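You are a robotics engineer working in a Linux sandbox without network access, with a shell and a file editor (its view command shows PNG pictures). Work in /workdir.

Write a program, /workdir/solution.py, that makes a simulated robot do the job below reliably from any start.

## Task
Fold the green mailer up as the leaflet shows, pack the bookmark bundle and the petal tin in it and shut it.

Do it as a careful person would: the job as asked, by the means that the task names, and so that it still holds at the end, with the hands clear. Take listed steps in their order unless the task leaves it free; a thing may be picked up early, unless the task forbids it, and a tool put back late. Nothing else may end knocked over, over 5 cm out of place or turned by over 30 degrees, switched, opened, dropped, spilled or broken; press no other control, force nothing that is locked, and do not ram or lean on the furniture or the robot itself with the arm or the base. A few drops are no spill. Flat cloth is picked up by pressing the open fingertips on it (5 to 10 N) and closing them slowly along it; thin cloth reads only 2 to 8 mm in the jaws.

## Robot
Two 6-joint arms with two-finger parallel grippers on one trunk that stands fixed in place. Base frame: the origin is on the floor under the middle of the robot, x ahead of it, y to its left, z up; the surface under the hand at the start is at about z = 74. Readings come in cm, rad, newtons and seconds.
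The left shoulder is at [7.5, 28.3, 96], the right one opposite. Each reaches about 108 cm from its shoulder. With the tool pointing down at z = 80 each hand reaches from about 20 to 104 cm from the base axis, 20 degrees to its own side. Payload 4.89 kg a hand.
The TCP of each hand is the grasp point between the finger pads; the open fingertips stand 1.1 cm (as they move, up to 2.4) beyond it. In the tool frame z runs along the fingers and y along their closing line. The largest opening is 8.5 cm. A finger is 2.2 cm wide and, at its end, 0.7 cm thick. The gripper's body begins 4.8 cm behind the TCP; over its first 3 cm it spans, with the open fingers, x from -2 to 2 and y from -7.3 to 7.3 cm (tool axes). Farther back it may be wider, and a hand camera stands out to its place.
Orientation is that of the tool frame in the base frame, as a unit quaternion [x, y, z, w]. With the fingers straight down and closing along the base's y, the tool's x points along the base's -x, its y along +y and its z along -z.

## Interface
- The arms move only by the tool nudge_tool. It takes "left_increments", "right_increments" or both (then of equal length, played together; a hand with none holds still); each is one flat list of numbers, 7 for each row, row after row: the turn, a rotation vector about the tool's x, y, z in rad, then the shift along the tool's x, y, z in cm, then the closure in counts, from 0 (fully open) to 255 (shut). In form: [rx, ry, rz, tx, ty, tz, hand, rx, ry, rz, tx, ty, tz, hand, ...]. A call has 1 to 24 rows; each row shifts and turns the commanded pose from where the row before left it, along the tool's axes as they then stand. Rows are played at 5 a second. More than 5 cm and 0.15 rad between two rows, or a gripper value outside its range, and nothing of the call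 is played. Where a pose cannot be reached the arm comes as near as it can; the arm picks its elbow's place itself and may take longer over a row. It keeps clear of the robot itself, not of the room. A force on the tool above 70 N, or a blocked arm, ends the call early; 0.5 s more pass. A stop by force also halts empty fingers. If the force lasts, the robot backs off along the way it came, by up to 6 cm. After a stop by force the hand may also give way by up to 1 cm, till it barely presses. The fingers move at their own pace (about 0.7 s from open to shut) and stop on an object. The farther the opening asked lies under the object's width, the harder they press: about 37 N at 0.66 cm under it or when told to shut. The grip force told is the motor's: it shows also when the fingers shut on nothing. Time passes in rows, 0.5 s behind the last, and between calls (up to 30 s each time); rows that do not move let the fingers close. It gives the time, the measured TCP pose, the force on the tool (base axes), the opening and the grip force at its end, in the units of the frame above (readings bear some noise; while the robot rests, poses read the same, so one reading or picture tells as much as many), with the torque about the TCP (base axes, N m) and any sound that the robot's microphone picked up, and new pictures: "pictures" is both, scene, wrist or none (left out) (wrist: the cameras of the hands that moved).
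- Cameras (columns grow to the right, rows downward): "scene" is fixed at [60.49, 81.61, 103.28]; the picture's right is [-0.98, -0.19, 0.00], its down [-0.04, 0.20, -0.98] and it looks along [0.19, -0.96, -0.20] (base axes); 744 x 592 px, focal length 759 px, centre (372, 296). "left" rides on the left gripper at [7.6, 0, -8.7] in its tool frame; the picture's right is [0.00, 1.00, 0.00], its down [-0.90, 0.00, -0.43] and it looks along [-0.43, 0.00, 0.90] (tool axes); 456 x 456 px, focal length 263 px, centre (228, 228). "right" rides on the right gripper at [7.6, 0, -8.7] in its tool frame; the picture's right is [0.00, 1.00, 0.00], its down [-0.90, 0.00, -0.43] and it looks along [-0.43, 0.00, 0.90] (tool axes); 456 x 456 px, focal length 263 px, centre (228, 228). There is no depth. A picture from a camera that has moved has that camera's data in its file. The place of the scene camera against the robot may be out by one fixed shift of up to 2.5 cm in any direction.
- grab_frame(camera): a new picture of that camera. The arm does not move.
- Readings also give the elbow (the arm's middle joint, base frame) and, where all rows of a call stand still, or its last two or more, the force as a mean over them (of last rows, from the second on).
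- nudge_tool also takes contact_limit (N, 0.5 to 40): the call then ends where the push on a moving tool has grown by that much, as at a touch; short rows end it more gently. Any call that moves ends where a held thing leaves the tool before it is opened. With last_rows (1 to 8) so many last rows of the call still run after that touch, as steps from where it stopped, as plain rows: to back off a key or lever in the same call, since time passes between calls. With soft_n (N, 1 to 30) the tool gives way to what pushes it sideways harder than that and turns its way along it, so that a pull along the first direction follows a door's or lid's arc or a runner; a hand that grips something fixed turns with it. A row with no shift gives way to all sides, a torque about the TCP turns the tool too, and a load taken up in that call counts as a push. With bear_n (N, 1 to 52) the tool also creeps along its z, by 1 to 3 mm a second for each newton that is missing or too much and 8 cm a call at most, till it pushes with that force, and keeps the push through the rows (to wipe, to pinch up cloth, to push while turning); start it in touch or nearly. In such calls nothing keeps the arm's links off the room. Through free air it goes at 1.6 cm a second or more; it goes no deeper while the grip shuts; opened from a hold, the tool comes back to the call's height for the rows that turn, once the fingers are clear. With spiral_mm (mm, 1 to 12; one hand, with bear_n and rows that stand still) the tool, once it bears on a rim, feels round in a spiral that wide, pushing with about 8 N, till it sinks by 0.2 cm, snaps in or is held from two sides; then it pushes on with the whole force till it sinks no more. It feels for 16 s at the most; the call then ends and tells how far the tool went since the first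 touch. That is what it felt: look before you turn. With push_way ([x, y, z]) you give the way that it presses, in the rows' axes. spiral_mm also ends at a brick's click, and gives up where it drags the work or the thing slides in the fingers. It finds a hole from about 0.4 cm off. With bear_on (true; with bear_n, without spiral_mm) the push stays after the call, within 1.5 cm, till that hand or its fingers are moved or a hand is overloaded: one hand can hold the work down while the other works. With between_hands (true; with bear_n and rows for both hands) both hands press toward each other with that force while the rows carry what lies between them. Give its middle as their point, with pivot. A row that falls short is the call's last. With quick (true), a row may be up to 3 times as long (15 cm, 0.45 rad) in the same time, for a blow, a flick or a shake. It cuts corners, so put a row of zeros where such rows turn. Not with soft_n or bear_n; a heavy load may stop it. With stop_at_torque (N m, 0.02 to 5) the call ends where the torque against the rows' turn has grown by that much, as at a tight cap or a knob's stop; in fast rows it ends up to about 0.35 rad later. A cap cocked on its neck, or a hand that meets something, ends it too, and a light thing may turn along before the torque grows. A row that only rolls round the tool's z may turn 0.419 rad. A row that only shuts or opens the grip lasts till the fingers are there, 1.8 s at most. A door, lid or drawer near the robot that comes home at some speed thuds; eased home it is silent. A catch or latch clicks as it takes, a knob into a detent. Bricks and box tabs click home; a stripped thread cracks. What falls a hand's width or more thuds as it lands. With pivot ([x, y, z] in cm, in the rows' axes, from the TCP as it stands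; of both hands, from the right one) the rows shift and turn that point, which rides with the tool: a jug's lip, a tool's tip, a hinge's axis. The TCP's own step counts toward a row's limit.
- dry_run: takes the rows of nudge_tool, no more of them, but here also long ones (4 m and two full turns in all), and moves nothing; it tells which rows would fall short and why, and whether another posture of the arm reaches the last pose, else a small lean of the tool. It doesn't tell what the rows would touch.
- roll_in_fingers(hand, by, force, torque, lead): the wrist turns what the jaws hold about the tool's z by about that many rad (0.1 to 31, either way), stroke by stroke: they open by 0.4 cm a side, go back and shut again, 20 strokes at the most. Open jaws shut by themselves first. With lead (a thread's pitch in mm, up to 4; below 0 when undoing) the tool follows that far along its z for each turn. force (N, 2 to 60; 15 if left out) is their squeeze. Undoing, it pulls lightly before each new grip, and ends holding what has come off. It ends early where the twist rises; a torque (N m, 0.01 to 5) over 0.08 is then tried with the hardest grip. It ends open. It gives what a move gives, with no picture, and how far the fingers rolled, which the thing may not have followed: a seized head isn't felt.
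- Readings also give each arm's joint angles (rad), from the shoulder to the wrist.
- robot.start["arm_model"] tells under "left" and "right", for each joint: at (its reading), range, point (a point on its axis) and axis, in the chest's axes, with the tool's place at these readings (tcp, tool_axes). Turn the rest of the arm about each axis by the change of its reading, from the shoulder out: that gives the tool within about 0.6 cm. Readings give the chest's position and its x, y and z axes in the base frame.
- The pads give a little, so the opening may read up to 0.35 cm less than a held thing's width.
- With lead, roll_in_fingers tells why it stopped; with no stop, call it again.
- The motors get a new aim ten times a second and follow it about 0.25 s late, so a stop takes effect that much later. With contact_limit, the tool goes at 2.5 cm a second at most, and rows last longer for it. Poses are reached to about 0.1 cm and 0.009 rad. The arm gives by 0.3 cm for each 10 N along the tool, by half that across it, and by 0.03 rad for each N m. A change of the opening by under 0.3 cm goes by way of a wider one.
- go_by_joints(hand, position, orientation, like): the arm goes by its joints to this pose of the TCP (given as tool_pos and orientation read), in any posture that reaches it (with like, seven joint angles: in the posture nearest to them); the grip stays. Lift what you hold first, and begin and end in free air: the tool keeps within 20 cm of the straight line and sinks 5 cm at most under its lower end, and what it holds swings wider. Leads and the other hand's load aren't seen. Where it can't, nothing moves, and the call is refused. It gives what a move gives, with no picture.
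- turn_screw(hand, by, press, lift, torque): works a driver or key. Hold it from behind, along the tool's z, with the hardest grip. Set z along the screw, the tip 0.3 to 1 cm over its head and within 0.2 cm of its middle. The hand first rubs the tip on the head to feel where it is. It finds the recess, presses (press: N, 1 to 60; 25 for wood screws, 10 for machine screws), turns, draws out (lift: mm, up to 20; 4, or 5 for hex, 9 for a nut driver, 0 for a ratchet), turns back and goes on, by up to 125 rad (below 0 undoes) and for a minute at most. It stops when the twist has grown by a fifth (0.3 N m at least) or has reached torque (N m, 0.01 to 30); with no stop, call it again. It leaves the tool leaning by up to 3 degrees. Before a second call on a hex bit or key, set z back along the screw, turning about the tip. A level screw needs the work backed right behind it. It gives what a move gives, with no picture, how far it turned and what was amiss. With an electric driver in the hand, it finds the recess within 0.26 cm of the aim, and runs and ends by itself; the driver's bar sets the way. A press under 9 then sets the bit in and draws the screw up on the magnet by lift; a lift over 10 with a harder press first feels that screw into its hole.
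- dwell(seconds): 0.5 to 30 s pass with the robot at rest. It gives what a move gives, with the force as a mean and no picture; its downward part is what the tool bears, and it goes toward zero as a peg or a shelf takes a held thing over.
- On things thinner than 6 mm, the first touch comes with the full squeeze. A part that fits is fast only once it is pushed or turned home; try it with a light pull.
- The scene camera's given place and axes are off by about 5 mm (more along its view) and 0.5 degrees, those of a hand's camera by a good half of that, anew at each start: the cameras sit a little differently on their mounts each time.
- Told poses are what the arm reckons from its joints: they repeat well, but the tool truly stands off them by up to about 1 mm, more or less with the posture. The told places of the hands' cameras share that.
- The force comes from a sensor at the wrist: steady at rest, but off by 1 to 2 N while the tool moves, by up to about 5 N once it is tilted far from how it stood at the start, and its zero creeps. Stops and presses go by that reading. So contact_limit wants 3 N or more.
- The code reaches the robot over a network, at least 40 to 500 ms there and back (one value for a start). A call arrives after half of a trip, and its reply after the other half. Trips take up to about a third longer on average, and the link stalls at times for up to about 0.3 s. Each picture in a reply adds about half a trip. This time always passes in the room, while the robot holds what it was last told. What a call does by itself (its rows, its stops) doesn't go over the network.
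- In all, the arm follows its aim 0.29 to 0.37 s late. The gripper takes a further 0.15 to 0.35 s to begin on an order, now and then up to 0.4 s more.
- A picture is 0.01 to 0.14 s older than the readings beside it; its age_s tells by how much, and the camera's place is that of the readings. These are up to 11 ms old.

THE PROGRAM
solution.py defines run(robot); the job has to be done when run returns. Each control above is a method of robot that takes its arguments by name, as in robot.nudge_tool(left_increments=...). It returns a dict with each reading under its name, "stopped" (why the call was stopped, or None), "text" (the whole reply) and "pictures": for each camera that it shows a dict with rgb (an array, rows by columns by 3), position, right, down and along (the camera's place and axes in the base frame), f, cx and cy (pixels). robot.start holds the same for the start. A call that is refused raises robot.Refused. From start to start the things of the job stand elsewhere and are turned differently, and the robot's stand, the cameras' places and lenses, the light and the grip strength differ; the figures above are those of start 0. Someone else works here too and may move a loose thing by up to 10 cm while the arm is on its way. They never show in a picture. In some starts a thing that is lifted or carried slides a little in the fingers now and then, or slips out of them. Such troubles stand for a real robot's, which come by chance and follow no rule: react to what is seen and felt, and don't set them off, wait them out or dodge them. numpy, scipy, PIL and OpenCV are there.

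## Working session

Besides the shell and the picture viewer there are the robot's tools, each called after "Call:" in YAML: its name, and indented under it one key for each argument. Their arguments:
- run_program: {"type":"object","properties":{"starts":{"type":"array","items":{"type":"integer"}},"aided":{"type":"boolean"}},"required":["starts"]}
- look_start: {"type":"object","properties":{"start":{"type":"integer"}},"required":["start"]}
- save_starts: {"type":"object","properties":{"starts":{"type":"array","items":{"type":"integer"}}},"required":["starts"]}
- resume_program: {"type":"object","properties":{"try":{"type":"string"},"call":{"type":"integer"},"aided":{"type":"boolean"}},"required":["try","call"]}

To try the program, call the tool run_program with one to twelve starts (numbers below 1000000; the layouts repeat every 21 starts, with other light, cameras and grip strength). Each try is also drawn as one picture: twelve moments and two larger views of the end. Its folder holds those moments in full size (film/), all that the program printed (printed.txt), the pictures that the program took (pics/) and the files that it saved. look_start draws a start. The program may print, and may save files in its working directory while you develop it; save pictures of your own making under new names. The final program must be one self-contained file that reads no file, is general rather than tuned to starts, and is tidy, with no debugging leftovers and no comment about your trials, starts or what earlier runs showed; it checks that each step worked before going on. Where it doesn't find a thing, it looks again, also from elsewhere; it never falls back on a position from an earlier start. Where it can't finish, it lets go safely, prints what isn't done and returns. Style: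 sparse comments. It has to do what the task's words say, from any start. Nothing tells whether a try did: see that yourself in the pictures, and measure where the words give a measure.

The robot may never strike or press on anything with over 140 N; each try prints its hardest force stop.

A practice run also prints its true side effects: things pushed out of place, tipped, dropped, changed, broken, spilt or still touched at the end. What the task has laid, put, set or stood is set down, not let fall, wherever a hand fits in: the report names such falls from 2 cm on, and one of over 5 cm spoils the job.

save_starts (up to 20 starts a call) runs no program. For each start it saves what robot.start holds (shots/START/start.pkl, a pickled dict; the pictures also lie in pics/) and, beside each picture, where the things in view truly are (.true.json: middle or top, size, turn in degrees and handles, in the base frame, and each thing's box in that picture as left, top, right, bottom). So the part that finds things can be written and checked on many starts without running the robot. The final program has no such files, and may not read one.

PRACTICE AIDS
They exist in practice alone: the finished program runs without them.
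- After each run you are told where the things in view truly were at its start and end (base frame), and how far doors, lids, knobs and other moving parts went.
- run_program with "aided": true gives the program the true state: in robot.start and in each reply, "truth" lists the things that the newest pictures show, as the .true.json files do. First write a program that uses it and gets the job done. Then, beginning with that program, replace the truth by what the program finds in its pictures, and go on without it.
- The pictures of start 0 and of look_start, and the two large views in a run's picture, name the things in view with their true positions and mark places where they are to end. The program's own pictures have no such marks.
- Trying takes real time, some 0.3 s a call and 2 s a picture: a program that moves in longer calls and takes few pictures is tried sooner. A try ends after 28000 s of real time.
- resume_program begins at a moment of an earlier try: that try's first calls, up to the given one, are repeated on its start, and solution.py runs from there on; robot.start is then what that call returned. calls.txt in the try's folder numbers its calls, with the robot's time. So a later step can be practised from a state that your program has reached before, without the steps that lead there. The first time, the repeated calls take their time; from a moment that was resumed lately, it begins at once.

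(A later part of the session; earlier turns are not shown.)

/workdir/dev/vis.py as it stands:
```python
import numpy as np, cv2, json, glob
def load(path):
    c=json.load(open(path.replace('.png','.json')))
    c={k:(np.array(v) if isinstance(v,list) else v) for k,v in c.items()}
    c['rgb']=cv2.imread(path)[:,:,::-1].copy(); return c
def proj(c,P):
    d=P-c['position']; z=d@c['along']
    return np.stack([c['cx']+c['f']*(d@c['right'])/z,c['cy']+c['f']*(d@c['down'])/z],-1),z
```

```bash
cd /workdir; cat dev/p/ops0.py
```

```text
X, Y = vec(1, 0, 0), vec(0, 1, 0)
FRONT_HINGE, BACK_HINGE = vec(0, -5.65, 0.15), vec(0, 5.65, 0.15)


def ramp(x, xs, ys):
    return float(np.interp(x, xs, ys))


def on_panel(hinge, out, up, angle, r, R, gap=0.0):
    """Fingertips behind a panel that has swung from out toward up, r from its hinge."""
    along, push = out * cos(angle) + up * sin(angle), up * cos(angle) - out * sin(angle)
    return touching(hinge + r * along - 0.15 * push, push, R, gap)


def run_on(arms, paths, **o):
    why = arms.play(paths, **o)
    if why and 'left the tool' in why:
        why = arms.play({s: p[-1:] for s, p in paths.items()}, **o)
    if why or 'out of reach' in arms.now['text']: raise Trouble(why)


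def press(arms, side, pose, newtons):
    run_on(arms, {side: [pose.raised(5), pose.raised(1.0)]})
    run_on(arms, {side: [pose.raised(-newtons / 20)]}, speed=2.5)


def lift_off(arms, side, h=8):
    run_on(arms, {side: [arms.measured(side, arms.aim[side].gap).raised(h)]}, speed=10)


def front_push(a):
    return on_panel(FRONT_HINGE + 3 * X, -Y, UP, a, ramp(a, (0, 140), (5.2, 4.0)), attitude(-90, ramp(a, (0, 140), (45, 20)), -90))


def pinch_pose(w, gap):
    p = Pose(FRONT_HINGE + vec(4.3, 0, 2.0), attitude(0, 25, 0), gap)
    return p.turned(turn(X, 90 - w), FRONT_HINGE)


def tow_pose(w, gap):
    return Pose(FRONT_HINGE + vec(0, 0, 1.5), attitude(0), gap).turned(turn(X, 90 - w), FRONT_HINGE)


def tow(arms, box, side, goal, w):
    run_on(arms, {side: box.path([tow_pose(w, 5).backed(9)])})
    run_on(arms, {side: box.path([tow_pose(w, 5), tow_pose(w, 0)])}, speed=10)
    a, b = box.o[:2], goal.o[:2]
    way_ = [Place(*(a + t * (b - a)), box.yaw + t * wrap(goal.yaw - box.yaw)) for t in np.linspace(0, 1, 13)]
    run_on(arms, {side: [p.pose(tow_pose(w, 0)) for p in way_]}, speed=10, swing=.1)
    run_on(arms, {side: goal.path([tow_pose(w, 3.5), tow_pose(w, 3.5).backed(9)])}, speed=10)


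def fold_front(arms, box, top=140):
    hold = box.pose(touching(vec(0, 2.5, 0.3), -UP, attitude(0, 30, 30)), LEFT)
    start = front_push(-28)
    run_on(arms, {LEFT: [hold.raised(8)], RIGHT: box.path([start.moved(vec(0, -5, 12))])})
    press(arms, LEFT, hold, 20)
    run_on(arms, {RIGHT: box.path([start.moved(vec(0, -5, 0)), start])}, speed=10)
    rep(arms, box, 'F under')
    run_on(arms, {RIGHT: box.path([front_push(a) for a in np.linspace(-28, top, 22)] + [front_push(top)] * 2)})
    rep(arms, box, 'F top', look=True)
    run_on(arms, {RIGHT: box.path([front_push(a) for a in np.linspace(top, 60, 8)] + [front_push(60).moved(vec(4, -4, 8))])})
    lift_off(arms, LEFT, 10)


def back_push(a):
    R = attitude(90, ramp(a, (10, 50, 90, 138), (45, 65, 50, 30)), 90)
    return on_panel(BACK_HINGE, Y, UP, a, ramp(a, (55, 105), (21.0, 8.5)), R)


def fold_back(arms, box, side, top=138):
    spot = vec(0, -2.4, 0.3)
    hold = lambda lean: box.pose(Pose(spot + vec(0, 1, 0), attitude(-90)).turned(turn(X, lean), spot), -side)
    start = back_push(-6)
    run_on(arms, {-side: [hold(15).raised(12)], side: box.path([start.moved(vec(0, 5, 14))], side)})
    press(arms, -side, hold(15), 22)
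    run_on(arms, {side: box.path([start.moved(vec(0, 4, 0)), start], side), -side: [hold(l).raised(-1.1) for l in np.linspace(15, 48, 8)]}, speed=12)
    run_on(arms, {side: box.path([back_push(a) for a in np.linspace(0, 90, 16)], side)})
    rep(arms, box, 'B 90', look=True)
    run_on(arms, {side: box.path([back_push(a) for a in np.linspace(95, top, 10)], side)})
    rep(arms, box, 'B top', look=True)
    run_on(arms, {side: box.path([back_push(a) for a in np.linspace(top, 100, 6)] + [back_push(100).moved(vec(0, 8, 0)), back_push(100).moved(vec(0, 14, 12))], side)})
    run_on(arms, {-side: [hold(l).raised(-1.1) for l in np.linspace(48, 10, 8)]})
    lift_off(arms, -side, 12)


def back_ear_push(angle):
    w = ramp(angle, (0, 40, 100, 160), (72, 77, 72, 59))
    R = attitude(0, ramp(angle, (40, 160), (42, 20)), ramp(angle, (0, 50, 160), (12, 0, -70)))
    return on_panel(vec(9.0, 5.65, 0.15) + 1.5 * vec(0, cos(w), sin(w)), X, vec(0, -sin(w), cos(w)), angle, 3.5, R)


def front_ear_push(angle, w=82):
    R = attitude(-90, 90 - w, -90)
    return on_panel(vec(9.0, -5.65, 0.15) + 2.0 * vec(0, -cos(w), sin(w)), X, vec(0, sin(w), cos(w)), angle, 3.3, R)


def grab_front(arms, box, side, w):
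    run_on(arms, {side: box.path([pinch_pose(w, 5).backed(9)], side)})
    run_on(arms, {side: box.path([pinch_pose(w, 5), pinch_pose(w, 0)], side)}, speed=10)


def drop_front(arms, box, side, w):
    run_on(arms, {side: box.path([pinch_pose(w, 0), pinch_pose(w, 3.5), pinch_pose(w, 3.5).backed(9)], side)}, speed=10)


def slide(arms, box, side, goal, w):
    a, b = box.o[:2], goal.o[:2]
    way_ = [Place(*(a + t * (b - a)), box.yaw + t * wrap(goal.yaw - box.yaw)) for t in np.linspace(0, 1, 13)]
    run_on(arms, {side: [p.pose(pinch_pose(w, 0), side) for p in way_]}, speed=10, swing=.1)


def fold_ears(arms, box, side, top=165):
    run_on(arms, {-side: box.path([pinch_pose(82, 0).raised(-.6)], -side)}, speed=5)
    for push, back in ((back_ear_push, 12), (front_ear_push, 8)):
        run_on(arms, {side: box.path([push(-35).backed(back), push(-35)], side)})
        run_on(arms, {side: box.path([push(a) for a in np.linspace(-35, top, 22)], side)})
        rep(arms, box, 'ear', look=True)
        run_on(arms, {side: box.path([push(a) for a in np.linspace(top, 68, 8)] + [push(68).backed(back)], side)})


def ear_pinch(gap):
    return Pose(vec(9.08, 0.95, 0.82), attitude(-90, 28, -90), gap)


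def brace_pose(w, roll):
    R = turn(X, -roll) @ attitude(180, 77, 0)
    corner = R @ vec(-1.1, FULL / 2, reach_of_fingers(FULL))
    pose = Pose(vec(7.9, 5.76, 3.3) - corner, R, FULL)
    return pose.turned(turn(X, w - 87), BACK_HINGE)


def check(arms, name, lo, hi):
    t = truth(arms.robot.last).get(name)
    if t and not lo <= t['now'] <= hi: raise Trouble(name)


def square_walls(arms, box, side):
    run_on(arms, {side: box.path([brace_pose(50, 19).backed(9).raised(8), brace_pose(50, 19).backed(9)], side), -side: box.path([pinch_pose(92, 0).raised(-.5)], -side)})
    run_on(arms, {side: box.path([brace_pose(a, 19) for a in np.linspace(50, 87, 8)], side)}, speed=10)
    free = arms.force(side)[2]
    for d in (0.3, .6, .85, 1.1, 1.35):
        brace = brace_pose(87, 12).raised(-d)
        run_on(arms, {side: box.path([brace] * 2, side)}, swing=.05, speed=3)
        rep(arms, box, 'down %.2f' % d)
        if arms.force(side)[2] > free + 9: break
    rep(arms, box, 'braced', look=True)
    run_on(arms, {-side: box.path([pinch_pose(92, 0), pinch_pose(92, 3), pinch_pose(92, 3).backed(9)], -side)}, speed=10)
    rep(arms, box, 'F free', look=True)
    check(arms, 'front wall', 86, 95)
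    run_on(arms, {-side: box.path([ear_pinch(2.6).backed(9)], -side)})
    run_on(arms, {-side: box.path([ear_pinch(2.6).raised(.8), ear_pinch(2.6).raised(-.6)], -side)}, speed=8)
    rep(arms, box, 'pinned', look=True)
    run_on(arms, {-side: box.path([ear_pinch(0).raised(-.6)] * 3, -side)})
    rep(arms, box, 'ears pinched', look=True)
    run_on(arms, {side: box.path([brace_pose(82, 20), brace_pose(82, 20).backed(9), brace_pose(82, 20).backed(9).raised(8)], side)}, speed=10)
    rep(arms, box, 'ears held', look=True)
    checkpoint(arms, 'ears')
    grab_front(arms, box, side, 92)
    rep(arms, box, 'F pinched', look=True)
    for w in (88, 86):
        run_on(arms, {side: box.path([pinch_pose(w, 0)] * 2, side)}, swing=.04)
        rep(arms, box, 'F to %d' % w, look=True)
    drop_front(arms, box, side, 86)
    rep(arms, box, 'F free', look=True)
    check(arms, 'front wall', 83, 90); check(arms, 'back wall', 83, 90)


SLANT = turn(X, 9)


def flap_push(a):
    return on_panel(vec(9.32, -0.5, 0.15), X, UP, a, 11.0, turn(X, ramp(a, (20, 70), (0, 9))) @ attitude(-90, 45, 0))


def roll_push(angle, r=4.4, top=None):
    top = min(0.8 * angle, 90) if top is None else top
    lean = ramp(angle, (45, 90, 135, 170), (45, 25, 10, 0))
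    R = attitude(-90, lean, 0)
    along, push = vec(-sin(angle), 0, cos(angle)), vec(-cos(angle), 0, -sin(angle))
    across = vec(cos(lean), 0, -sin(lean))
    lead = max(0, *(-(t * across + b * R[:, 2]) @ push for t, b in ((0.6, 0.05), (1.2, 0.7))))
    hinge = vec(9.32 - 0.67 * sin(top), -0.5, 5.96 + 0.67 * cos(top))
    edge = hinge + r * along - (0.15 + lead) * push
    gap = max(0.0, (9.47 + ramp(angle, (135, 180), (0.3, 0)) - edge[0]) / cos(lean))
    return Pose(edge + across * gap / 2 - R[:, 2] * reach_of_fingers(gap), SLANT @ R, gap)


def fold_side(arms, box, side, hold, pivot):
    under = Pose(vec(20.3, -0.5, 0.65), attitude(-90, 45, 0))
    tilted = hold.turned(turn(Y, np.degrees(3.8 / (21.5 + pivot))), vec(pivot, 0, 0))
    run_on(arms, {side: box.path([under.moved(vec(4, 0, 10)), under.moved(vec(4, 0, 0))], side), -side: box.path([tilted], -side)})
    rep(arms, box, 'lifted', look=True)
    run_on(arms, {side: box.path([under], side)}, speed=10)
    run_on(arms, {-side: box.path([hold.raised(-.5)], -side)}, speed=5, swing=.04)
    run_on(arms, {side: box.path([flap_push(a) for a in np.linspace(15, 92, 14)], side)})
    rep(arms, box, 'flap', look=True)
    checkpoint(arms, 'up%d' % side)
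    for a0, a1 in ((5, 90), (90, 135), (135, 165), (165, 180)):
        run_on(arms, {side: box.path([roll_push(a) for a in np.linspace(a0, a1, int((a1 - a0) / 7) + 1)], side)})
        rep(arms, box, 'roll %d' % a1, look=True)
    run_on(arms, {side: box.path([roll_push(180).opened(0)] * 3, side)})
    rep(arms, box, 'squeezed', look=True)


def home(arms, *sides):
    run_on(arms, {s: [arms.aim[s].raised(max(0, 92 - arms.aim[s].p[2])), Pose(vec(48, -42 * s, 98), attitude(180), arms.aim[s].gap)] for s in sides}, speed=24, swing=.14)


def see(arms, guess):
    box = tplace(arms)
    return guess if arms.robot.r.__class__.__name__ == 'Mock' or box is None else box


LID_HINGE = vec(0, 5.95, 5.94)
LID = 10.92


def lid_axes(angle):
    return vec(0, -sin(angle), cos(angle)), vec(0, -cos(angle), -sin(angle))


def wall_grip(gap):
    return Pose(vec(8.98, -2.5, 2.2), attitude(-90, 18, -90), gap)


def grab_wall(arms, box, side):
    run_on(arms, {side: box.path([wall_grip(2.8).backed(8)], side)})
    run_on(arms, {side: box.path([wall_grip(2.8), wall_grip(0), wall_grip(0).raised(-.4)], side)}, speed=10)


def drop_wall(arms, box, side):
    run_on(arms, {side: box.path([wall_grip(0), wall_grip(2.8), wall_grip(2.8), wall_grip(2.8).backed(8)], side)}, speed=10)


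def wing_push(a):
    along, inward = lid_axes(-3)
    R = attitude(-90, 25, ramp(a, (0, 60, 170), (15, 0, -80)))
    return on_panel(LID_HINGE + 8.2 * X + 5.8 * along, X, inward, a, 3.7, R)


def fold_wing(arms, box, side, top=175):
    start = wing_push(-25)
    run_on(arms, {side: box.path([start.moved(vec(5, -8, 4)), start.moved(vec(5, 0, 2)), start], side)})
    for a0, a1 in ((-25, 90), (90, 150), (150, top)):
        run_on(arms, {side: box.path([wing_push(a) for a in np.linspace(a0, a1, int((a1 - a0) / 8) + 2)], side)})
        rep(arms, box, 'wing %d' % a1, look=True)
    run_on(arms, {side: box.path([wing_push(a) for a in np.linspace(top, 75, 9)] + [wing_push(75).moved(vec(3, -8, 2))], side)})
    rep(arms, box, 'wing free', look=True)


def tuck_grip(angle, gap):
    along, _ = lid_axes(-3)
    return Pose(LID_HINGE + X + LID * along + 2.0 * UP, attitude(0, 20, 0), gap).turned(turn(X, angle - 3), LID_HINGE + LID * along)


def fold_tuck(arms, box, side, top=82):
    run_on(arms, {side: box.path([tuck_grip(0, 3.5).moved(vec(8, -9, 3)), tuck_grip(0, 3.5).moved(vec(5, -4, 6)), tuck_grip(0, 3.5).moved(vec(3, 0, 6))], side)})
    run_on(arms, {side: box.path([tuck_grip(0, 3.5), tuck_grip(0, 0), tuck_grip(0, 0)], side)}, speed=10)
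    rep(arms, box, 'tuck held', look=True)
    run_on(arms, {side: box.path([tuck_grip(a, 0) for a in np.linspace(0, top, 17)], side)})
    rep(arms, box, 'tuck top', look=True)
    run_on(arms, {side: box.path([tuck_grip(a, 0) for a in np.linspace(top, 50, 6)] + [tuck_grip(50, 3), tuck_grip(50, 3), tuck_grip(50, 3).backed(7)], side)})
    rep(arms, box, 'tuck free', look=True)


def corner_grip(lid, tuck, lean, gap=4.1):
    along, inward = lid_axes(lid)
    down, behind = lid_axes(lid + tuck)
    across = vec(0, cos(lean), sin(lean))
    b = (0.15 * cos(tuck) - 0.15 + gap * cos(lid - lean)) / sin(tuck)
    front = LID_HINGE + 2 * X + LID * along + b * down - 0.15 * behind
    R = attitude(0, lean, -90)
    return Pose(front + across * gap / 2 - R[:, 2] * reach_of_fingers(gap), R, gap)


def lid_push(lid):
    return corner_grip(lid, ramp(lid, (0, 55, 66, 74, 90), (105, 108, 108, 100, 90)), ramp(lid, (20, 55, 63, 74, 90), (0, 22, 22, 10, 0)))


def wall_press():
    R = attitude(0, 15, 0)
    return Pose(vec(9.47, -2.5, 6.15) + 0.5 * R[:, 0], R)


def tuck_push(tuck):
    end = lid_push(-3)
    corner = LID_HINGE + LID * lid_axes(-3)[0]
    tip = end.p - Y * (end.gap / 2 + 0.3)
    return end.moved(corner + turn(X, tuck - 105) @ (tip - corner) - tip)


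def shut_lid(arms, box, side):
    run_on(arms, {side: box.path([tuck_push(30).raised(4), tuck_push(30)], side)})
    run_on(arms, {side: box.path([tuck_push(a) for a in np.linspace(30, 105, 10)], side)}, speed=8)
    rep(arms, box, 'corner', look=True)
    for a0, a1 in ((-3, 20), (20, 30), (30, 45), (45, 58), (58, 66), (66, 74), (74, 90)):
        run_on(arms, {side: box.path([lid_push(a) for a in np.linspace(a0, a1, int((a1 - a0) / 3) + 1)], side)}, speed=8)
        rep(arms, box, 'lid %d' % a1, look=True)
```

```bash
cd /workdir; cat dev/p/model.py; cat dev/p/find.py
```

```text
def both_halves(half):
    return half + [(-x, y) for x, y in reversed(half)]


def cut_out():
    """Each panel of the blank: its parent, the way it sticks out, its outline from hinge to hinge."""
    panels = {
        "base": (None, None, both_halves([(9.32, -5.65), (9.32, 5.65)])),
        "front": ("base", -Y, both_halves([(9.02, -5.65), (9.02, -11.45)])),
        "back": ("base", Y, both_halves([(9.02, 5.65), (9.02, 11.45)])),
        "lid": ("back", Y, both_halves([(8.25, 11.45), (8.25, 22.37)])),
        "tuck": ("lid", Y, both_halves([(7.7, 22.37), (7.7, 25.3), (7.45, 26.4), (6.7, 27.2), (5.6, 27.5)])),
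    }
    ear = [(9.02, 5.95), (13.75, 5.95), (14.2, 6.5), (14.2, 9.6), (11.75, 11.03), (9.02, 11.24)]
    one_side = {
        "front ear": ("front", [(x, -y) for x, y in ear]),
        "back ear": ("back", ear),
        "wing": ("lid", [(8.25, 11.6), (10.05, 12.4), (11.7, 14.1), (13.07, 16.3), (13.07, 20), (8.25, 21.72)]),
        "outer": ("base", [(9.32, -5.65), (15.13, -5.77), (15.13, 5.77), (9.32, 5.65)]),
        "top": ("outer", [(15.13, -5.45), (15.8, -5.4), (15.8, 5.4), (15.13, 5.45)]),
        "inner": ("top", [(15.8, -5.32), (21.38, -5.05), (21.38, 5.05), (15.8, 5.32)]),
    }
    for side in NAME:
        for name, (parent, outline) in one_side.items():
            parent = (parent, side) if parent in one_side else parent
            panels[name, side] = (parent, side * X, [(side * x, y) for x, y in outline])
    return panels


class Panel:
    def __init__(self, parent, out, outline):
        self.parent, self.out = parent, out
        self.corners = np.array([(x, y, HALF) for x, y in outline])
        self.sides = np.roll(self.corners, -1, axis=0) - self.corners
        normals = np.cross(self.sides, UP) / np.linalg.norm(self.sides, axis=1, keepdims=True)
        self.normals = normals * np.sign((self.corners[0] - self.corners.mean(axis=0)) @ normals[0])

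    def outside(self, points):
        """How far points of the flat blank lie outside this panel."""
        return (points @ self.normals.T - (self.corners * self.normals).sum(axis=1)).max(axis=-1)

    def rim(self, spacing=0.4):
        counts = (np.linalg.norm(self.sides, axis=1) / spacing).astype(int)
        points = [corner + side * (k + 0.5) / n for corner, side, n in zip(self.corners, self.sides, counts)
                  for k in range(n)]
        return np.array(points), np.repeat(self.normals, counts, axis=0)


PANELS = {name: Panel(*spec) for name, spec in cut_out().items()}


def rim_of(name):
    """Points on a panel's rim, their outward normals, and for each the panel whose crease it lies on."""
    points, normals = PANELS[name].rim()
    crease = np.full(len(points), -1)
    for i, (other, panel) in enumerate(PANELS.items()):
        if other == PANELS[name].parent or panel.parent == name:
            crease[panel.outside(points + 0.02 * normals) < 0] = i if panel.parent == name else list(PANELS).index(name)
    return points, normals, crease


RIMS = {name: rim_of(name) for name in PANELS}


class Mailer(Place):
    """The mailer's place and the angles of its creases."""

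    def __init__(self, x, y, yaw, z, folds=None):
        super().__init__(x, y, yaw, z)
        self.folds = {**dict.fromkeys(PANELS, 0.0), **(folds or {})}

    def changed(self, **steps):
        return self.stepped(steps)

    def stepped(self, steps):
        x, y, z = self.o + [steps.get(axis, 0) for axis in "xyz"]
        folds = {name: angle + steps.get(name, 0) for name, angle in self.folds.items()}
        return Mailer(x, y, self.yaw + steps.get("yaw", 0), z, folds)

    def folded(self, folds):
        return Mailer(*self.o[:2], self.yaw, self.o[2], {**self.folds, **folds})

    def frames(self):
        """For each panel, the turn and shift that take the flat blank's points to the base frame."""
        frames = {"base": (self.M, self.o)}
        for name, panel in list(PANELS.items())[1:]:
            R, t = frames[panel.parent]
            fold = turn(np.cross(panel.out, UP), self.folds[name])
            frames[name] = R @ fold, t + R @ (panel.corners[0] - fold @ panel.corners[0])
        return frames


def hidden(frames, eye, points, beyond=False):
    """Whether some panel lies between the eye and each point, or anywhere along that ray."""
    blocked = np.zeros(len(points), bool)
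    for name, (R, t) in frames.items():
        start, rays = (eye - t) @ R, (points - eye) @ R
        depth = (HALF - start[2]) / (rays[:, 2] + 1e-9)
        near = beyond or depth < 1 - 0.1 / np.linalg.norm(rays, axis=1)
        blocked |= near & (depth > 0) & (PANELS[name].outside(start + depth[:, None] * rays) < 0.1)
    return blocked


class View:
    """The part of a hand's picture that its fingers leave free. mount corrects the camera's turn and place."""

    def __init__(self, picture, mount):
        self.rgb = np.asarray(picture["rgb"], np.float32)[:int(picture["cy"] + 0.08 * picture["f"])]
        self.told = np.array([picture[key] for key in ("right", "down", "along")], float)
        self.position, self.f = np.array(picture["position"], float), picture["f"]
        self.centre, self.mount = vec(picture["cx"], picture["cy"]) - 0.5, mount
        red, green, blue = cv2.split(cv2.GaussianBlur(self.rgb, (0, 0), 0.6))
        self.excess, self.green = green - red, (green - red) / (green + red + 20)
        self.pink = (np.minimum(red - green, 2 * (blue - green) + 50)) / (red + green + 20)
        self.white, self.light = np.log(blue + 10), np.log(red + green + 20)

    @property
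    def eye(self):
        return self.position + self.mount[3:] @ self.told

    @property
    def axes(self):
        return Rotation.from_rotvec(self.mount[:3]).as_matrix() @ self.told

    def pixels(self, points):
        local = (points - self.eye) @ self.axes.T
        return self.centre + self.f * local[..., :2] / np.maximum(local[..., 2:], 1e-3)

    def on_level(self, pixel, z):
        ray = np.append((pixel - self.centre) / self.f, 1) @ self.axes
        return self.eye + ray * (z - self.eye[2]) / min(ray[2], -1e-3)

    def holds(self, pixels, margin=2):
        return ((pixels > margin) & (pixels < vec(*self.green.shape[::-1]) - 1 - margin)).all(axis=-1)

    @staticmethod
    def sample(image, pixels):
        return ndimage.map_coordinates(image, [pixels[..., 1], pixels[..., 0]], order=1, mode="nearest")

    def at(self, image, points):
        """The image's values at points of the room, NaN where they are out of view."""
        pixels = self.pixels(points)
        return np.where(self.holds(pixels), self.sample(image, pixels), np.nan)


class Outline:
    """The points where the green of a mailer should end in a view."""

    def __init__(self, mailer, view):
        frames, eye, angles = mailer.frames(), view.eye, np.array(list(mailer.folds.values()))
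        self.view, self.points, outward, cut_shows = view, {}, [], []
        for name, (R, t) in frames.items():
            points, normals, crease = RIMS[name]
            sight = (eye - t) @ R - points
            distance = np.linalg.norm(sight, axis=1)
            face = np.sign(sight[0, 2])
            mitre = np.where(crease < 0, 0, -face * HALF * np.tan(np.radians(np.minimum(angles[crease], 100)) / 2))
            flat = points + face * HALF * UP + mitre[:, None] * normals
            keep = (np.abs(sight[:, 2]) > 0.15 * distance) & ((crease < 0) | (face < 0) & (angles[crease] > 30))
            keep &= ~hidden(frames, eye, (flat - 0.15 * normals) @ R.T + t)
            width = 2 * HALF * (sight * normals).sum(axis=1) / distance ** 2 * view.f
            keep &= (crease < 0) & (width > 1.3) | ~hidden(frames, eye, (flat + 0.5 * normals) @ R.T + t, True)
            keep &= view.holds(view.pixels(flat @ R.T + t))
            self.points[name] = flat[keep]
            outward.append(normals[keep] @ R.T)
            cut_shows.append(np.cross(normals[keep], UP) @ R.T)
        self.panel = np.repeat(np.arange(len(PANELS)), [len(points) for points in self.points.values()])
        points = self.placed(frames)
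        self.at = view.pixels(points)
        along = view.pixels(points + 0.05 * np.vstack(cut_shows)) - self.at
        across = along[:, ::-1] * vec(1, -1) / np.linalg.norm(along, axis=1, keepdims=True)
        away = view.pixels(points + 0.05 * np.vstack(outward)) - self.at
        self.across = across * np.sign((across * away).sum(axis=1, keepdims=True))
        self.scale = view.f / np.linalg.norm(points - eye, axis=1)

    def placed(self, frames):
        return np.vstack([points @ frames[name][0].T + frames[name][1] for name, points in self.points.items()])

    def shift(self, frames):
        return ((self.view.pixels(self.placed(frames)) - self.at) * self.across).sum(axis=1)

    def edges(self, window):
        """How many pixels farther out the green does end, NaN where it doesn't within window cm."""
        if not len(self.at):
            return np.zeros(0)
        limit = np.maximum(window * self.scale, 1.5)[:, None]
        steps = np.arange(-np.ceil(limit.max()) - 2, np.ceil(limit.max()) + 2.1, 0.5)
        pixels = self.at[:, None] + steps[:, None] * self.across[:, None]
        excess, green = self.view.sample(self.view.excess, pixels), self.view.sample(self.view.green, pixels)
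        fall, steps = excess[:, 2:-6] - excess[:, 6:-2], steps[4:-4]
        ends = (green[:, :-8] > GREEN) & (green[:, 5:-3].clip(max=green[:, 8:]) < GREEN) & (np.abs(steps) <= limit)
        ends &= (fall > 8) & (fall >= np.roll(fall, 1, axis=1)) & (fall >= np.roll(fall, -1, axis=1))
        best = (ends * np.minimum(fall, 40) / (1 + (steps / limit) ** 2)).argmax(axis=1).clip(1, len(steps) - 2)
        before, peak, after = (fall[np.arange(len(best)), best + k] for k in (-1, 0, 1))
        between = np.clip(0.25 * (after - before) / np.maximum(2 * peak - before - after, 1e-3), -0.25, 0.25)
        return np.where(ends.any(axis=1), steps[best] + between, np.nan)


def fit(mailer, views, spread, mounts=(), windows=(1.2, 0.8, 0.5, 0.3, 0.2, 0.15)):
    """Adjusts the values named in spread, each known about that well, and the given camera mounts."""
    mount_spread = [0.005] * 3 + [0.25] * 3
    sigma = np.array([*spread.values()] + mount_spread * len(mounts))
    moved = np.concatenate([np.zeros(len(spread)), *mounts])
    for window in windows:
        outlines, frames = [Outline(mailer, view) for view in views], mailer.frames()
        found = np.concatenate([outline.edges(window) for outline in outlines])
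        scale = np.concatenate([outline.scale for outline in outlines])
        slopes = []
        for name in spread:
            nudged = mailer.stepped({name: 1e-3}).frames()
            slopes.append(np.concatenate([outline.shift(nudged) for outline in outlines]) / 1e-3)
        for mount in mounts:
            for k in range(6):
                mount[k] += 1e-5
                slopes.append(np.concatenate([outline.shift(frames) for outline in outlines]) / 1e-5)
                mount[k] -= 1e-5
        seen = ~np.isnan(found)
        J, found, step = np.array(slopes).T[seen], found[seen], np.zeros(len(sigma))
        noise = np.maximum(0.4 * window * scale[seen], 0.5)
        for _ in range(5):
            weight = 1 / (noise ** 2 + (found - J @ step) ** 2) ** 2 * noise ** 2 / 4
            step = np.linalg.solve(J.T * weight @ J + np.diag(sigma ** -2.0), J.T * weight @ found - moved / sigma ** 2)
        moved += step
        mailer = mailer.stepped(dict(zip(spread, step)))
        for mount, change in zip(mounts, step[len(spread):].reshape(-1, 6)):
            mount += change
    return mailer


def agreement(mailer, views, names=PANELS):
    """How many outline points of these panels the views confirm, and how many they should show."""
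    chosen = [i for i, name in enumerate(PANELS) if name in names]
    outlines = [Outline(mailer, view) for view in views]
    met = np.concatenate([~np.isnan(outline.edges(0.2))[np.isin(outline.panel, chosen)] for outline in outlines])
    return met.sum(), len(met)


def grid(xs, ys, z):
    return np.stack(np.meshgrid(xs, ys, [z], indexing="ij"), axis=-1)[:, :, 0]


def off_blank(points):
    """How far points of the mailer's frame lie outside the flat blank."""
    return np.min([panel.outside(points) for panel in PANELS.values()], axis=0)


def green_map(views, z):
    """Cells of 1 cm on the table's level: 1 where the views show green, -1 where not, 0 where none shows it."""
    cells = grid(np.arange(10, 140), np.arange(-110, 110), z)
    votes = sum(np.nan_to_num(np.sign(view.at(view.green, cells) - GREEN)) for view in views)
    return cells, np.sign(votes).astype(np.float32)


def find_blank(views, z):
    cells, green = green_map(views, z + 2 * HALF)
    around = grid(np.arange(-31, 32), np.arange(-31, 32), 0)
    found = []
    for yaw in range(0, 360, 6):
        off = off_blank(around @ turn(UP, yaw))
        shape = np.select([off < 0.1, off < 3], [1.0, -1.0]).astype(np.float32)
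        likeness = cv2.filter2D(green, -1, shape, borderType=cv2.BORDER_CONSTANT) / np.abs(shape).sum()
        found.append((likeness.max(), *cells.reshape(-1, 3)[likeness.argmax(), :2], yaw))
    likeness, x, y, yaw = max(found)
    if likeness < 0.45:
        return None
    return fit(Mailer(x, y, wrap(yaw), z), views, dict(x=3, y=3, yaw=10), windows=(2, 1.2, 0.8, 0.5, 0.4))


def find_leaflet(views, blank, things):
    """Cells of the table that are near the leaflet's green drawings."""
    cells, green = green_map(views, blank.o[2])
    drawn = (green > 0) & (off_blank(blank.local(cells)) > 3)
    for thing in things:
        drawn &= np.linalg.norm(cells - thing, axis=-1) > 9
    drawn = ndimage.binary_opening(drawn, np.ones((3, 3)))
    return cells[ndimage.binary_dilation(drawn, iterations=5) & ~ndimage.binary_dilation(drawn, iterations=4)]


def find_table_edge(views, blank):
    """The table's near edge as a place whose y points into the table, and how far it runs along x."""
    def brightening(inward, offset):
        foot = way(inward)[..., None, :] * offset[..., None, None] + blank.o[2] * UP
        points = foot + way(inward - 90)[..., None, :] * along[:, None]
        step = 0.7 * way(inward)[..., None, :]
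        seen = [np.where(view.at(view.green, points + step) < GREEN,
                         view.at(view.light, points + step) - view.at(view.light, points - step), np.nan)
                for view in views]
        return np.nan_to_num(np.fmax.reduce(np.clip(seen, -0.1, 0.5)))

    along, inward, offset = np.arange(-100.0, 100, 4), 0, 55
    for turns, shifts in ((np.arange(-64, 65, 1.0), np.arange(-35, 35, 1.0)), (np.arange(-1, 1, 0.1),) * 2):
        inward, offset = np.meshgrid(inward + turns, offset + shifts)
        score = brightening(inward, offset).sum(axis=-1)
        score[(way(inward) * blank.o).sum(axis=-1) < offset] = 0
        best = score >= 0.98 * score.max()
        inward, offset = np.median(inward[best]), np.median(offset[best])
    if score.max() < 2:
        return None
    along = np.arange(-100.0, 100)
    stretch = along[ndimage.median_filter(brightening(inward, offset), 9) > 0.2]
    return Place(*(offset * way(inward))[:2], inward - 90, blank.o[2]), (stretch.min(), stretch.max())


class Thing:
    """Something to pack: white on top, with a pink flower that far from its middle."""

    def __init__(self, name, length, width, height, flower):
        self.name, self.length, self.width, self.height, self.flower = name, length, width, height, flower
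        self.round = length == width
        if self.round:
            self.normals = way(np.arange(0, 360, 12.0))
            self.rim = self.normals * (width / 2 - 0.2)
        else:
            sides = [(x * X + s * width / 2 * Y, s * Y) for s in (-1, 1) for x in np.arange(-6, 6.1, 0.8) if abs(x) > 1.5]
            ends = [(s * length / 2 * X + y * Y, s * X) for s in (-1, 1) for y in np.arange(-1.75, 1.8, 0.5)]
            self.rim, self.normals = map(np.array, zip(*sides, *ends))
        self.place = None

    def likeness(self, view, centres, yaw, widths):
        M = turn(UP, yaw)
        inner, outer = (view.at(view.white, centres[:, None, None] + (self.rim + s * widths[:, None, None] * self.normals) @ M.T)
                        for s in (-1, 1))
        return np.nan_to_num(np.clip(inner - outer, -0.1, 0.25)).mean(axis=(1, 2)) / 0.25

    def match(self, view, flower):
        """The likeliest place of this thing round a flower, and its likeness from 0 to 1."""
        def best_of(candidates, span, widths):
            shifts = grid(np.linspace(-span, span, 11), np.linspace(-span, span, 11), 0).reshape(-1, 3)
            scores = [(self.likeness(view, centre + shifts, yaw, widths), centre, yaw) for centre, yaw in candidates]
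            score, centre, yaw = max(scores, key=lambda entry: entry[0].max())
            return score.max(), centre + shifts[score.argmax()], yaw

        yaws = [0] if self.round else np.arange(0, 360, 5.0)
        _, centre, yaw = best_of([(flower - self.flower * way(yaw), yaw) for yaw in yaws], 1.5, vec(0.5))
        yaws = [0] if self.round else yaw + np.arange(-4, 4.1)
        return best_of([(centre, yaw) for yaw in yaws], 0.5, vec(0.15, 0.3, 0.5))


def find_thing(thing, kinds, views, z):
    """Where the thing lies on a surface at height z, or None."""
    found = []
    for view in views:
        spots, count = ndimage.label(ndimage.binary_closing(view.pink > PINK, iterations=2))
        for row, column in ndimage.center_of_mass(spots > 0, spots, range(1, count + 1))[:12]:
            flower = view.on_level(vec(column, row), z + thing.height)
            matches = {kind: kind.match(view, flower) for kind in kinds}
            score, centre, yaw = matches[thing]
            if score > 0.5 and score >= max(match[0] for match in matches.values()):
                found.append((score, centre[0], centre[1], yaw))
    return Place(*max(found)[1:], z) if found else None
```

```bash
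cd /workdir/dev; cat p/dev.py; cat mk; cat last; cat lab.py; cat mock.py; cat sheet.py
```

```text
import builtins, json, pickle, time
np.set_printoptions(precision=2, suppress=True, linewidth=220)
_log = open('log.txt', 'w')
def print(*a): builtins.print(*a, file=_log, flush=True)
def truth(r): return {t['name'].replace('green mailer ', '').replace('green ', ''): t for t in r.get('truth', [])}
def angles(r):
    T = truth(r); m = T.get('mailer'); s = ''
    if m: s = 'M %.1f %.1f %.1f %d t%s | ' % (m['centre'][0], m['centre'][1], m['centre'][2] - 74.1, m['yaw'], m['tilt'])
    ab = lambda n: ''.join(w[0] for w in n.split()).upper() if ' ' in n else n
    return s + ' '.join('%s=%.0f' % (ab(n), t['now']) for n, t in sorted(T.items()) if 'now' in t and abs(t['now']) >= 2.5)
class Spy:
    def __init__(s, robot, n=0): s.r = robot; s.n = n; s.start = robot.start; s.Refused = robot.Refused; s.last = robot.start
    def __getattr__(s, k):
        f = getattr(s.r, k)
        def g(**kw):
            s.n += 1; r = f(**kw)
            odd = [l for l in r['text'].split('\n') if l and not l.startswith(('left_', 'right_', 'chest', 'time_s', 'left joints', 'right joints', 'commanded pose now lies')) and 'commanded pose now lies' not in l]
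            if odd and k not in ('grab_frame', 'dry_run'): print('  #%d NOTE' % s.n, ' / '.join(odd)[:300])
            if k != 'dry_run': s.last = r
            return r
        return g
def tplace(arms, cam='scene', tag='', quiet=False):
    r = arms.robot.grab_frame(camera=cam); m = truth(r).get('mailer')
    if not quiet: print('  #%d look' % arms.robot.n, tag, angles(r))
    return Place(m['centre'][0], m['centre'][1], m['yaw']) if m else None
def rep(arms, box, tag, sides=(RIGHT, LEFT), look=False):
    s = ' '.join('%s F%s%s' % (NAME[h][0], np.round(box.M.T @ arms.force(h)).astype(int), ' g%.2f' % arms.gap(h) if arms.gap(h) > .01 else '') for h in sides)
    a = angles(arms.robot.grab_frame(camera='scene')) if look else ''
    print('#%d %.0fs' % (arms.robot.n, arms.now['time_s']), tag, s, a)
def checkpoint(arms, name, **extra):
    json.dump(dict(n=arms.robot.n, aim={str(h): [a.p.tolist(), a.R.tolist(), a.gap] for h, a in arms.aim.items()}, extra=extra), open('ck_%s.json' % name, 'w'))
    print('CHECK', name, arms.robot.n)
def begin(robot):
    ck = globals().get('CK')
    arms = Arms(Spy(robot, ck['n'] if ck else 0))
    if ck: arms.aim = {int(h): Pose(a[0], np.array(a[1]), a[2]) for h, a in ck['aim'].items()}
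    return arms
#!/bin/bash
# mk "parts" exp [run ck]
cd /workdir; : > solution.py
for p in $1; do cat dev/p/$p.py >> solution.py; done
if [ -n "$3" ]; then f=$(ls runs/$3*/ck_$4.json); echo "CK = json.loads('''$(cat $f)''')" >> solution.py; python3 -c "import json;print('resume','$(basename $(dirname $f))',json.load(open('$f'))['n'])"; fi
cat $2 >> solution.py
python3 -m py_compile solution.py
#!/bin/bash
d=$(ls -d /workdir/runs/${2}*/ | tail -1); f=$(find $d -name log.txt | head -1); cat $f | sed -E 's/  +/ /g; s/\[ /[/g; s/ \]/]/g; s/-0\. /0 /g; s/\. / /g; s/\.\]/]/g' | cut -c1-${1:-250}
import sys,glob,json,time,re; sys.path.insert(0,'/workdir/dev')
from vis import load
from sheet import sheet
import os
for part in ['core','model']+[p for p in ('find','push') if os.path.exists(f'/workdir/dev/p/{p}.py')]: exec(compile(open(f'/workdir/dev/p/{part}.py').read(),part,'exec'))
np.set_printoptions(precision=2,suppress=True,linewidth=200)
def true(start):
    t=json.load(open(f'/workdir/shots/{start%21}/pics/000_scene.true.json')); t=t if isinstance(t,list) else t.get('things',t)
    return {x['name']:x for x in t}
def views_of(files,mounts):
    out=[]
    for f in files:
        v=View(load(f),mounts[f.split('_')[-1][:-4]]); v.file=f; out.append(v)
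    return out
def newmounts(): return {k:np.zeros(6) for k in('left','right','scene')}
def draw(m,v,k=2,w=.2):
    im=cv2.resize(v.rgb.astype(np.uint8)[:,:,::-1],None,fx=k,fy=k,interpolation=cv2.INTER_CUBIC); o=Outline(m,v); e=o.edges(w)
    for p,d in zip(o.at,e): cv2.circle(im,tuple(((p+.5)*k*16-8).astype(int)),20,(0,0,255) if np.isnan(d) else (255,255,0),-1,cv2.LINE_AA,4)
    return im
"""offline robot: follows the rows by IK, tells reach, wrist and clearance"""
import numpy as np, pickle, sys, importlib.util
from scipy.spatial.transform import Rotation as Rot
S=pickle.load(open('/workdir/shots/4/start.pkl','rb'))
def fk(h,q):
    m=S['arm_model'][h]; R=np.eye(3); t=np.zeros(3); J=[]
    for i in range(7):
        if i==2: continue
        ax=np.array(m['axis'][i]); ax=ax/np.linalg.norm(ax); pt=np.array(m['point'][i])
        J.append((R@ax,R@pt+t)); Ri=Rot.from_rotvec(ax*(q[len(J)-1]-m['at'][i])).as_matrix()
        t=t+R@(pt-Ri@pt); R=R@Ri
    p=R@np.array(m['tcp'])+t
    Jm=np.array([np.r_[np.cross(a,p-o),a*20] for a,o in J]).T
    return p+[0,0,96],R@np.array(m['tool_axes']).T,Jm,[o+[0,0,96] for a,o in J]
def ik(h,q,p,R):
    rg=np.array([r for i,r in enumerate(S['arm_model'][h]['range']) if i!=2])
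    for _ in range(25):
        pp,RR,J,_=fk(h,q); e=np.r_[p-pp,20*Rot.from_matrix(R@RR.T).as_rotvec()]
        if np.linalg.norm(e)<.01: break
        d=np.linalg.solve(J.T@J+.5*np.eye(6),J.T@e); q=np.clip(q+d/max(1,np.abs(d).max()/.3),rg[:,0],rg[:,1])
    return q,np.linalg.norm(e)
def wrist_low(h,q):
    p,R,J,O=fk(h,q); return min(O[3][2],(p-24.2*R[:,2])[2])-74
def boxpts(x,y,s,d=.7):
    g=[np.linspace(a,b,max(2,int((b-a)/d)+2)) for a,b in (x,y,s)]
    P=np.stack(np.meshgrid(*g,indexing='ij'),-1); m=np.ones(P.shape[:3],bool); m[1:-1,1:-1,1:-1]=False
    return P[m]
def handpts(gap):
    """points (x,y,s behind the shut tip); second result: which are the fingertips"""
    s0=5.69-np.sqrt(5.715**2-(gap/2-.55)**2); g=gap/2; out=[]
    for sg in (-1,1):
        out+=[boxpts((-1.1,1.1),(g,g+.65),(s0,s0+3.7),.4)*[1,sg,1],boxpts((-1.1,1.1),(g+.65,g+1.25),(s0+.65,s0+3.7),.4)*[1,sg,1]]
        k=6.1+1.2*min(1,gap/6)
        for t in np.linspace(0,1,8):
            y=g+2.6+t*(k-g-2.6); s=s0+4.6+t*4.1
            out.append(boxpts((-1.35-.35*t,1.35+.35*t),(y-1.5,y),(s-.4,s+.4))*[1,sg,1])
        out.append(boxpts((-1.7,1.7),(1,k),(s0+8.7,11.5),1)*[1,sg,1])
    a=np.linspace(0,6.28,24)
    for s in np.arange(9,31,1.): out.append(np.c_[np.cos(a),np.sin(a),0*a]*(3.75 if s>=12 else 2)+[0,0,s])
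    out+=[boxpts((6.2,9.3),(-1.6,1.6),(10.8,14.2),1),boxpts((-5.8,-3.3),(-2,2),(10.3,14.3),1)]
    P=np.vstack(out); return P,P[:,2]<s0+2
def world(tcp,R,gap):
    P,tip=handpts(gap); return tcp+(P*[1,1,-1]+[0,0,2.4])@R.T,tip
from scipy.spatial import cKDTree
import os
DBG=[int(v) for v in os.environ.get("DBG","").split()]
class Mock:
    class Refused(Exception): pass
    def __init__(s,box):
        s.box=box; s.q={h:np.array([v for i,v in enumerate(S['arm_model'][h]['at']) if i!=2]) for h in('left','right')}
        s.P={h:fk(h,s.q[h])[:2] for h in s.q}; s.g={h:8.53 for h in s.q}; s.n=0; s.t=0; s.start=s.reply(); s.start['arm_model']=S['arm_model']; s.card=None
    def reply(s):
        r={'stopped':None,'text':'','time_s':s.t,'pictures':{},'truth':[dict(name='green mailer',centre=[s.box[0],s.box[1],74.1],yaw=s.box[2],tilt=0)]}
        for h in s.q: r.update({h+'_tool_pos':s.P[h][0],h+'_orientation':Rot.from_matrix(s.P[h][1]).as_quat(),h+'_wrist_force':np.zeros(3),h+'_finger_gap':s.g[h]})
        return r
    def grab_frame(s,**k): s.n+=1; return s.reply()
    def dwell(s,**k): s.n+=1; return s.reply()
    def nudge_tool(s,**k):
        s.n+=1; rows={h:np.reshape(k[h+'_increments'],(-1,7)) for h in s.q if h+'_increments' in k}; n=len(next(iter(rows.values()))); s.t+=n/5+.7
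        hh=lo=s5=wz=99; err=q6=0
        for i in range(n):
            for h in rows:
                r=rows[h][i]; assert np.linalg.norm(r[:3])<=.15 and np.linalg.norm(r[3:6])<=5,r
                p,R=s.P[h]; s.P[h]=(p+R@r[3:6],R@Rot.from_rotvec(r[:3]).as_matrix()); s.g[h]=8.53*(1-r[6]/255)
                s.q[h],e=ik(h,s.q[h],*s.P[h]); err=max(err,e); s5=min(s5,abs(np.sin(s.q[h][4]))); q6=max(q6,abs(s.q[h][5])); wz=min(wz,wrist_low(h,s.q[h]))
            if s.n in DBG: print(s.n,i,[(h,np.degrees(s.q[h]).round(),s.P[h][0].round(1)) for h in rows])
            W={h:world(*s.P[h],s.g[h]) for h in s.q}
            hh=min(hh,cKDTree(W['left'][0]).query(W['right'][0])[0].min())
            for h in rows: lo=min(lo,W[h][0][~W[h][1],2].min()-74)
        bad=[t for t,c in (('IK %.1f'%err,err>.1),('hands %.1f'%hh,hh<4),('low %.1f'%lo,lo<.8),('wrist %.1f'%wz,wz<10),('sing %.2f'%s5,s5<.4),('q6 %.0f'%np.degrees(q6),q6>2.85)) if c]
        if bad and not getattr(s,'quiet',0): print('  call',s.n,'+'.join(rows),n,'rows:',*bad)
        return s.reply()
if __name__=='__main__':
    import os; os.chdir('/workdir/tmp')
    sp=importlib.util.spec_from_file_location('sol','/workdir/solution.py'); m=importlib.util.module_from_spec(sp); sp.loader.exec_module(m)
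    r=Mock([float(v) for v in sys.argv[1:4]])
    if hasattr(m,'CK'):
        a=m.Arms(r); r.quiet=True
        for h,v in m.CK['aim'].items():
            g=m.Pose(v[0],np.array(v[1]),v[2]); a.go(int(h),g)
        r.quiet=False; r.n=m.CK['n']; r.t=0; st=r.reply(); st['arm_model']=S['arm_model']; r.start=st
    m.run(r); print('calls',r.n,'time %.0f'%r.t)
import cv2,numpy as np,sys
def sheet(ims,cols,size,out='/workdir/tmp/a.png'):
    ims=[cv2.resize(m,(size,int(size*m.shape[0]/m.shape[1])),interpolation=cv2.INTER_AREA) for m in ims]
    h=max(m.shape[0] for m in ims); ims=[np.pad(m,((0,h-m.shape[0]),(0,0),(0,0))) for m in ims]
    ims+=[0*ims[0]]*(-len(ims)%cols)
    cv2.imwrite(out,np.vstack([np.hstack(ims[i:i+cols]) for i in range(0,len(ims),cols)]))
if __name__=='__main__':
    ims=[]
    for f in sys.argv[3:]:
        m=cv2.imread(f); cv2.putText(m,f.split('/')[-3][4:]+' '+f.split('/')[-1][:-4],(5,m.shape[0]-8),0,.7,(0,255,255),2); ims.append(m)
    sheet(ims,int(sys.argv[1]),int(sys.argv[2]))
```

```bash
cd /workdir; ls runs; ls tmp/*.py; cat tmp/e.py; echo ----; cat tmp/t1.py; echo ----; cat tmp/t2.py; cat dev/vis.py; ls runs/036_start4/ runs/036_start4/pics 2>/dev/null | head -60
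```

```text
003_start0
004_start4
005_start4
006_start4
007_start4
008_start4
009_start4
010_start4
011_start4
012_start4
013_start4
014_start4
015_start4
016_start4
017_start4
018_start4
019_start4
020_start4
021_start4
022_start4
023_start4
024_start4
025_start4
026_start4
027_start4
028_start4
029_start4
030_start4
031_start4
032_start4
033_start4
034_start4
035_start4
036_start21
036_start23
036_start24
036_start28
036_start29
036_start31
036_start37
036_start38
tmp/e.py
tmp/mos.py
tmp/t1.py
tmp/t2.py
tmp/top.py


def viewpoint(target, heading, height, lean=0.0):
    R = attitude(heading, lean, heading)
    sight = R @ unit(vec(-0.25, 0, 0.97))
    camera = target - sight * height / -sight[2]
    return Pose(camera - R @ vec(7.6, 0, -8.7 - TIP), R)


def run(robot):
    arms = begin(robot)
    T = truth(robot.start)
    m = T['mailer']; box = Place(*m['centre'][:2], m['yaw']); c = box.point(vec(0, 5, 0))
    try:
        rest = {s: Pose(vec(60, -27 * s, 104), attitude(180, 22, 180)) for s in NAME}
        run_on(arms, {s: [rest[s]] for s in NAME}, pictures='wrist')
        for s, item in ((RIGHT, 'petal tin'), (LEFT, 'bookmark bundle')):
            for h, hh, lean in ((90 * s, 36, 0), (180, 36, 12), (-90 * s, 36, 0)):
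                p = viewpoint(c, h, hh, lean)
                if np.hypot(*(p.backed(26.6).p[:2] - vec(6, -42 * s))) < 88:
                    run_on(arms, {s: [p]}, pictures='wrist', speed=24, swing=.14)
            q = vec(*T[item]['centre']); out = azimuth(q - vec(6, -42 * s, 0))
            p = viewpoint(q, out + 180, 22, 20)
            if np.hypot(*(p.backed(26.6).p[:2] - vec(6, -42 * s))) < 90:
                run_on(arms, {s: [Pose(vec(70, -27 * s, 104), attitude(180, 22, 180)), p.opened(8.5)]}, pictures='wrist', speed=24, swing=.14)
            run_on(arms, {s: [rest[s]]}, speed=24, swing=.14)
    except Trouble as t:
        print('TROUBLE', t)
----
exec(open('/workdir/dev/lab.py').read())
print({str(true(s)[k]['size']) for s in range(21) for k in ('green mailer','bookmark bundle','petal tin')})
for d in sorted(glob.glob('runs/036*')):
    s=int(d.split('start')[1]); T=true(s)['green mailer']; M=newmounts()
    V=views_of([f for f in sorted(glob.glob(d+'/pics/*.png')) if 'scene' not in f and '/000' not in f],M)
    m=Mailer(T['centre'][0]+.5,T['centre'][1]-.4,T['yaw']+2,74); t=time.time()
    sp=dict(x=2,y=2,yaw=5,z=2)
    m=fit(m,V,sp,[M['left'],M['right']])
    r=np.concatenate([Outline(m,v).edges(.2) for v in V])
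    print(s,len(V),V[0].f,V[1].f,np.r_[m.o-T['centre']+[0,0,.1],m.yaw-T['yaw']],'rms %.2f mean %.2f'%(np.nanstd(r),np.nanmean(r)),*[np.r_[np.degrees(M[k][:3]),M[k][3:6],100*M[k][6:]] for k in('left','right')])
    if s in(29,21):
        R=[];E=[]
        for v in V:
            o=Outline(m,v); e=o.edges(.3); d_=o.at-v.centre; rr=np.linalg.norm(d_,axis=1); c=(d_*o.across).sum(1)/rr
            k=(abs(c)>.7)&~np.isnan(e); R+=list(rr[k]); E+=list(e[k]/c[k])
        R=np.array(R);E=np.array(E); print('   radial',[round(float(np.median(E[(R>a)&(R<a+40)])),2) for a in range(0,280,40)])
----
exec(open('/workdir/dev/lab.py').read())
K=[Thing('bookmark bundle',13,4.5,1.7,3.9),Thing('petal tin',5.2,5.2,1.9,0)]
for d in sorted(glob.glob('runs/036*')):
    s=int(d.split('start')[1]); TT=true(s); T=TT['green mailer']; M=newmounts()
    V=views_of([f for f in sorted(glob.glob(d+'/pics/*.png')) if 'scene' not in f and '/000' not in f],M)
    t=time.time(); m=find_blank(V[:2],74); t1=time.time()
    e=find_table_edge(V[:2],m); t2=time.time()
    L=find_leaflet(V[:2],m,[np.array(TT[k.name]['centre']) for k in K])
    print(s,np.r_[m.o[:2]-T['centre'][:2],wrap(m.yaw-T['yaw'])],'edge',e and (e[0].o[:2],round(e[0].yaw,1),e[1]),'leaf',len(L) and (L[:,0].min(),L[:,1].min(),L[:,1].max()),'%.1f %.1f'%(t1-t,t2-t1))
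    for k in K:
        out=[]
        for v in V:
            c=np.array(TT[k.name]['centre']); inv=v.holds(v.pixels(c),15)
            spots,count=ndimage.label(ndimage.binary_closing(v.pink>PINK,iterations=2))
            p=find_thing(k,K,[v],74)
            if p is None:
                if inv: out.append('MISS(%s,%d)'%(v.file[-13:-4],count))
            else:
                fl=p.point(vec(k.flower,0,k.height)); 
                out.append('%.1f/%s(%.2f|%.2f)n%d'%(np.linalg.norm(p.o[:2]-c[:2]),'' if k.round else '%.0f'%(wrap(2*(p.yaw-TT[k.name]['yaw']))/2),k.match(v,fl)[0],K[1-K.index(k)].match(v,fl)[0],count))
        print('    ',k.name[:5],*out)
import numpy as np, cv2, json, glob
def load(path):
    c=json.load(open(path.replace('.png','.json')))
    c={k:(np.array(v) if isinstance(v,list) else v) for k,v in c.items()}
    c['rgb']=cv2.imread(path)[:,:,::-1].copy(); return c
def proj(c,P):
    d=P-c['position']; z=d@c['along']
    return np.stack([c['cx']+c['f']*(d@c['right'])/z,c['cy']+c['f']*(d@c['down'])/z],-1),z
```

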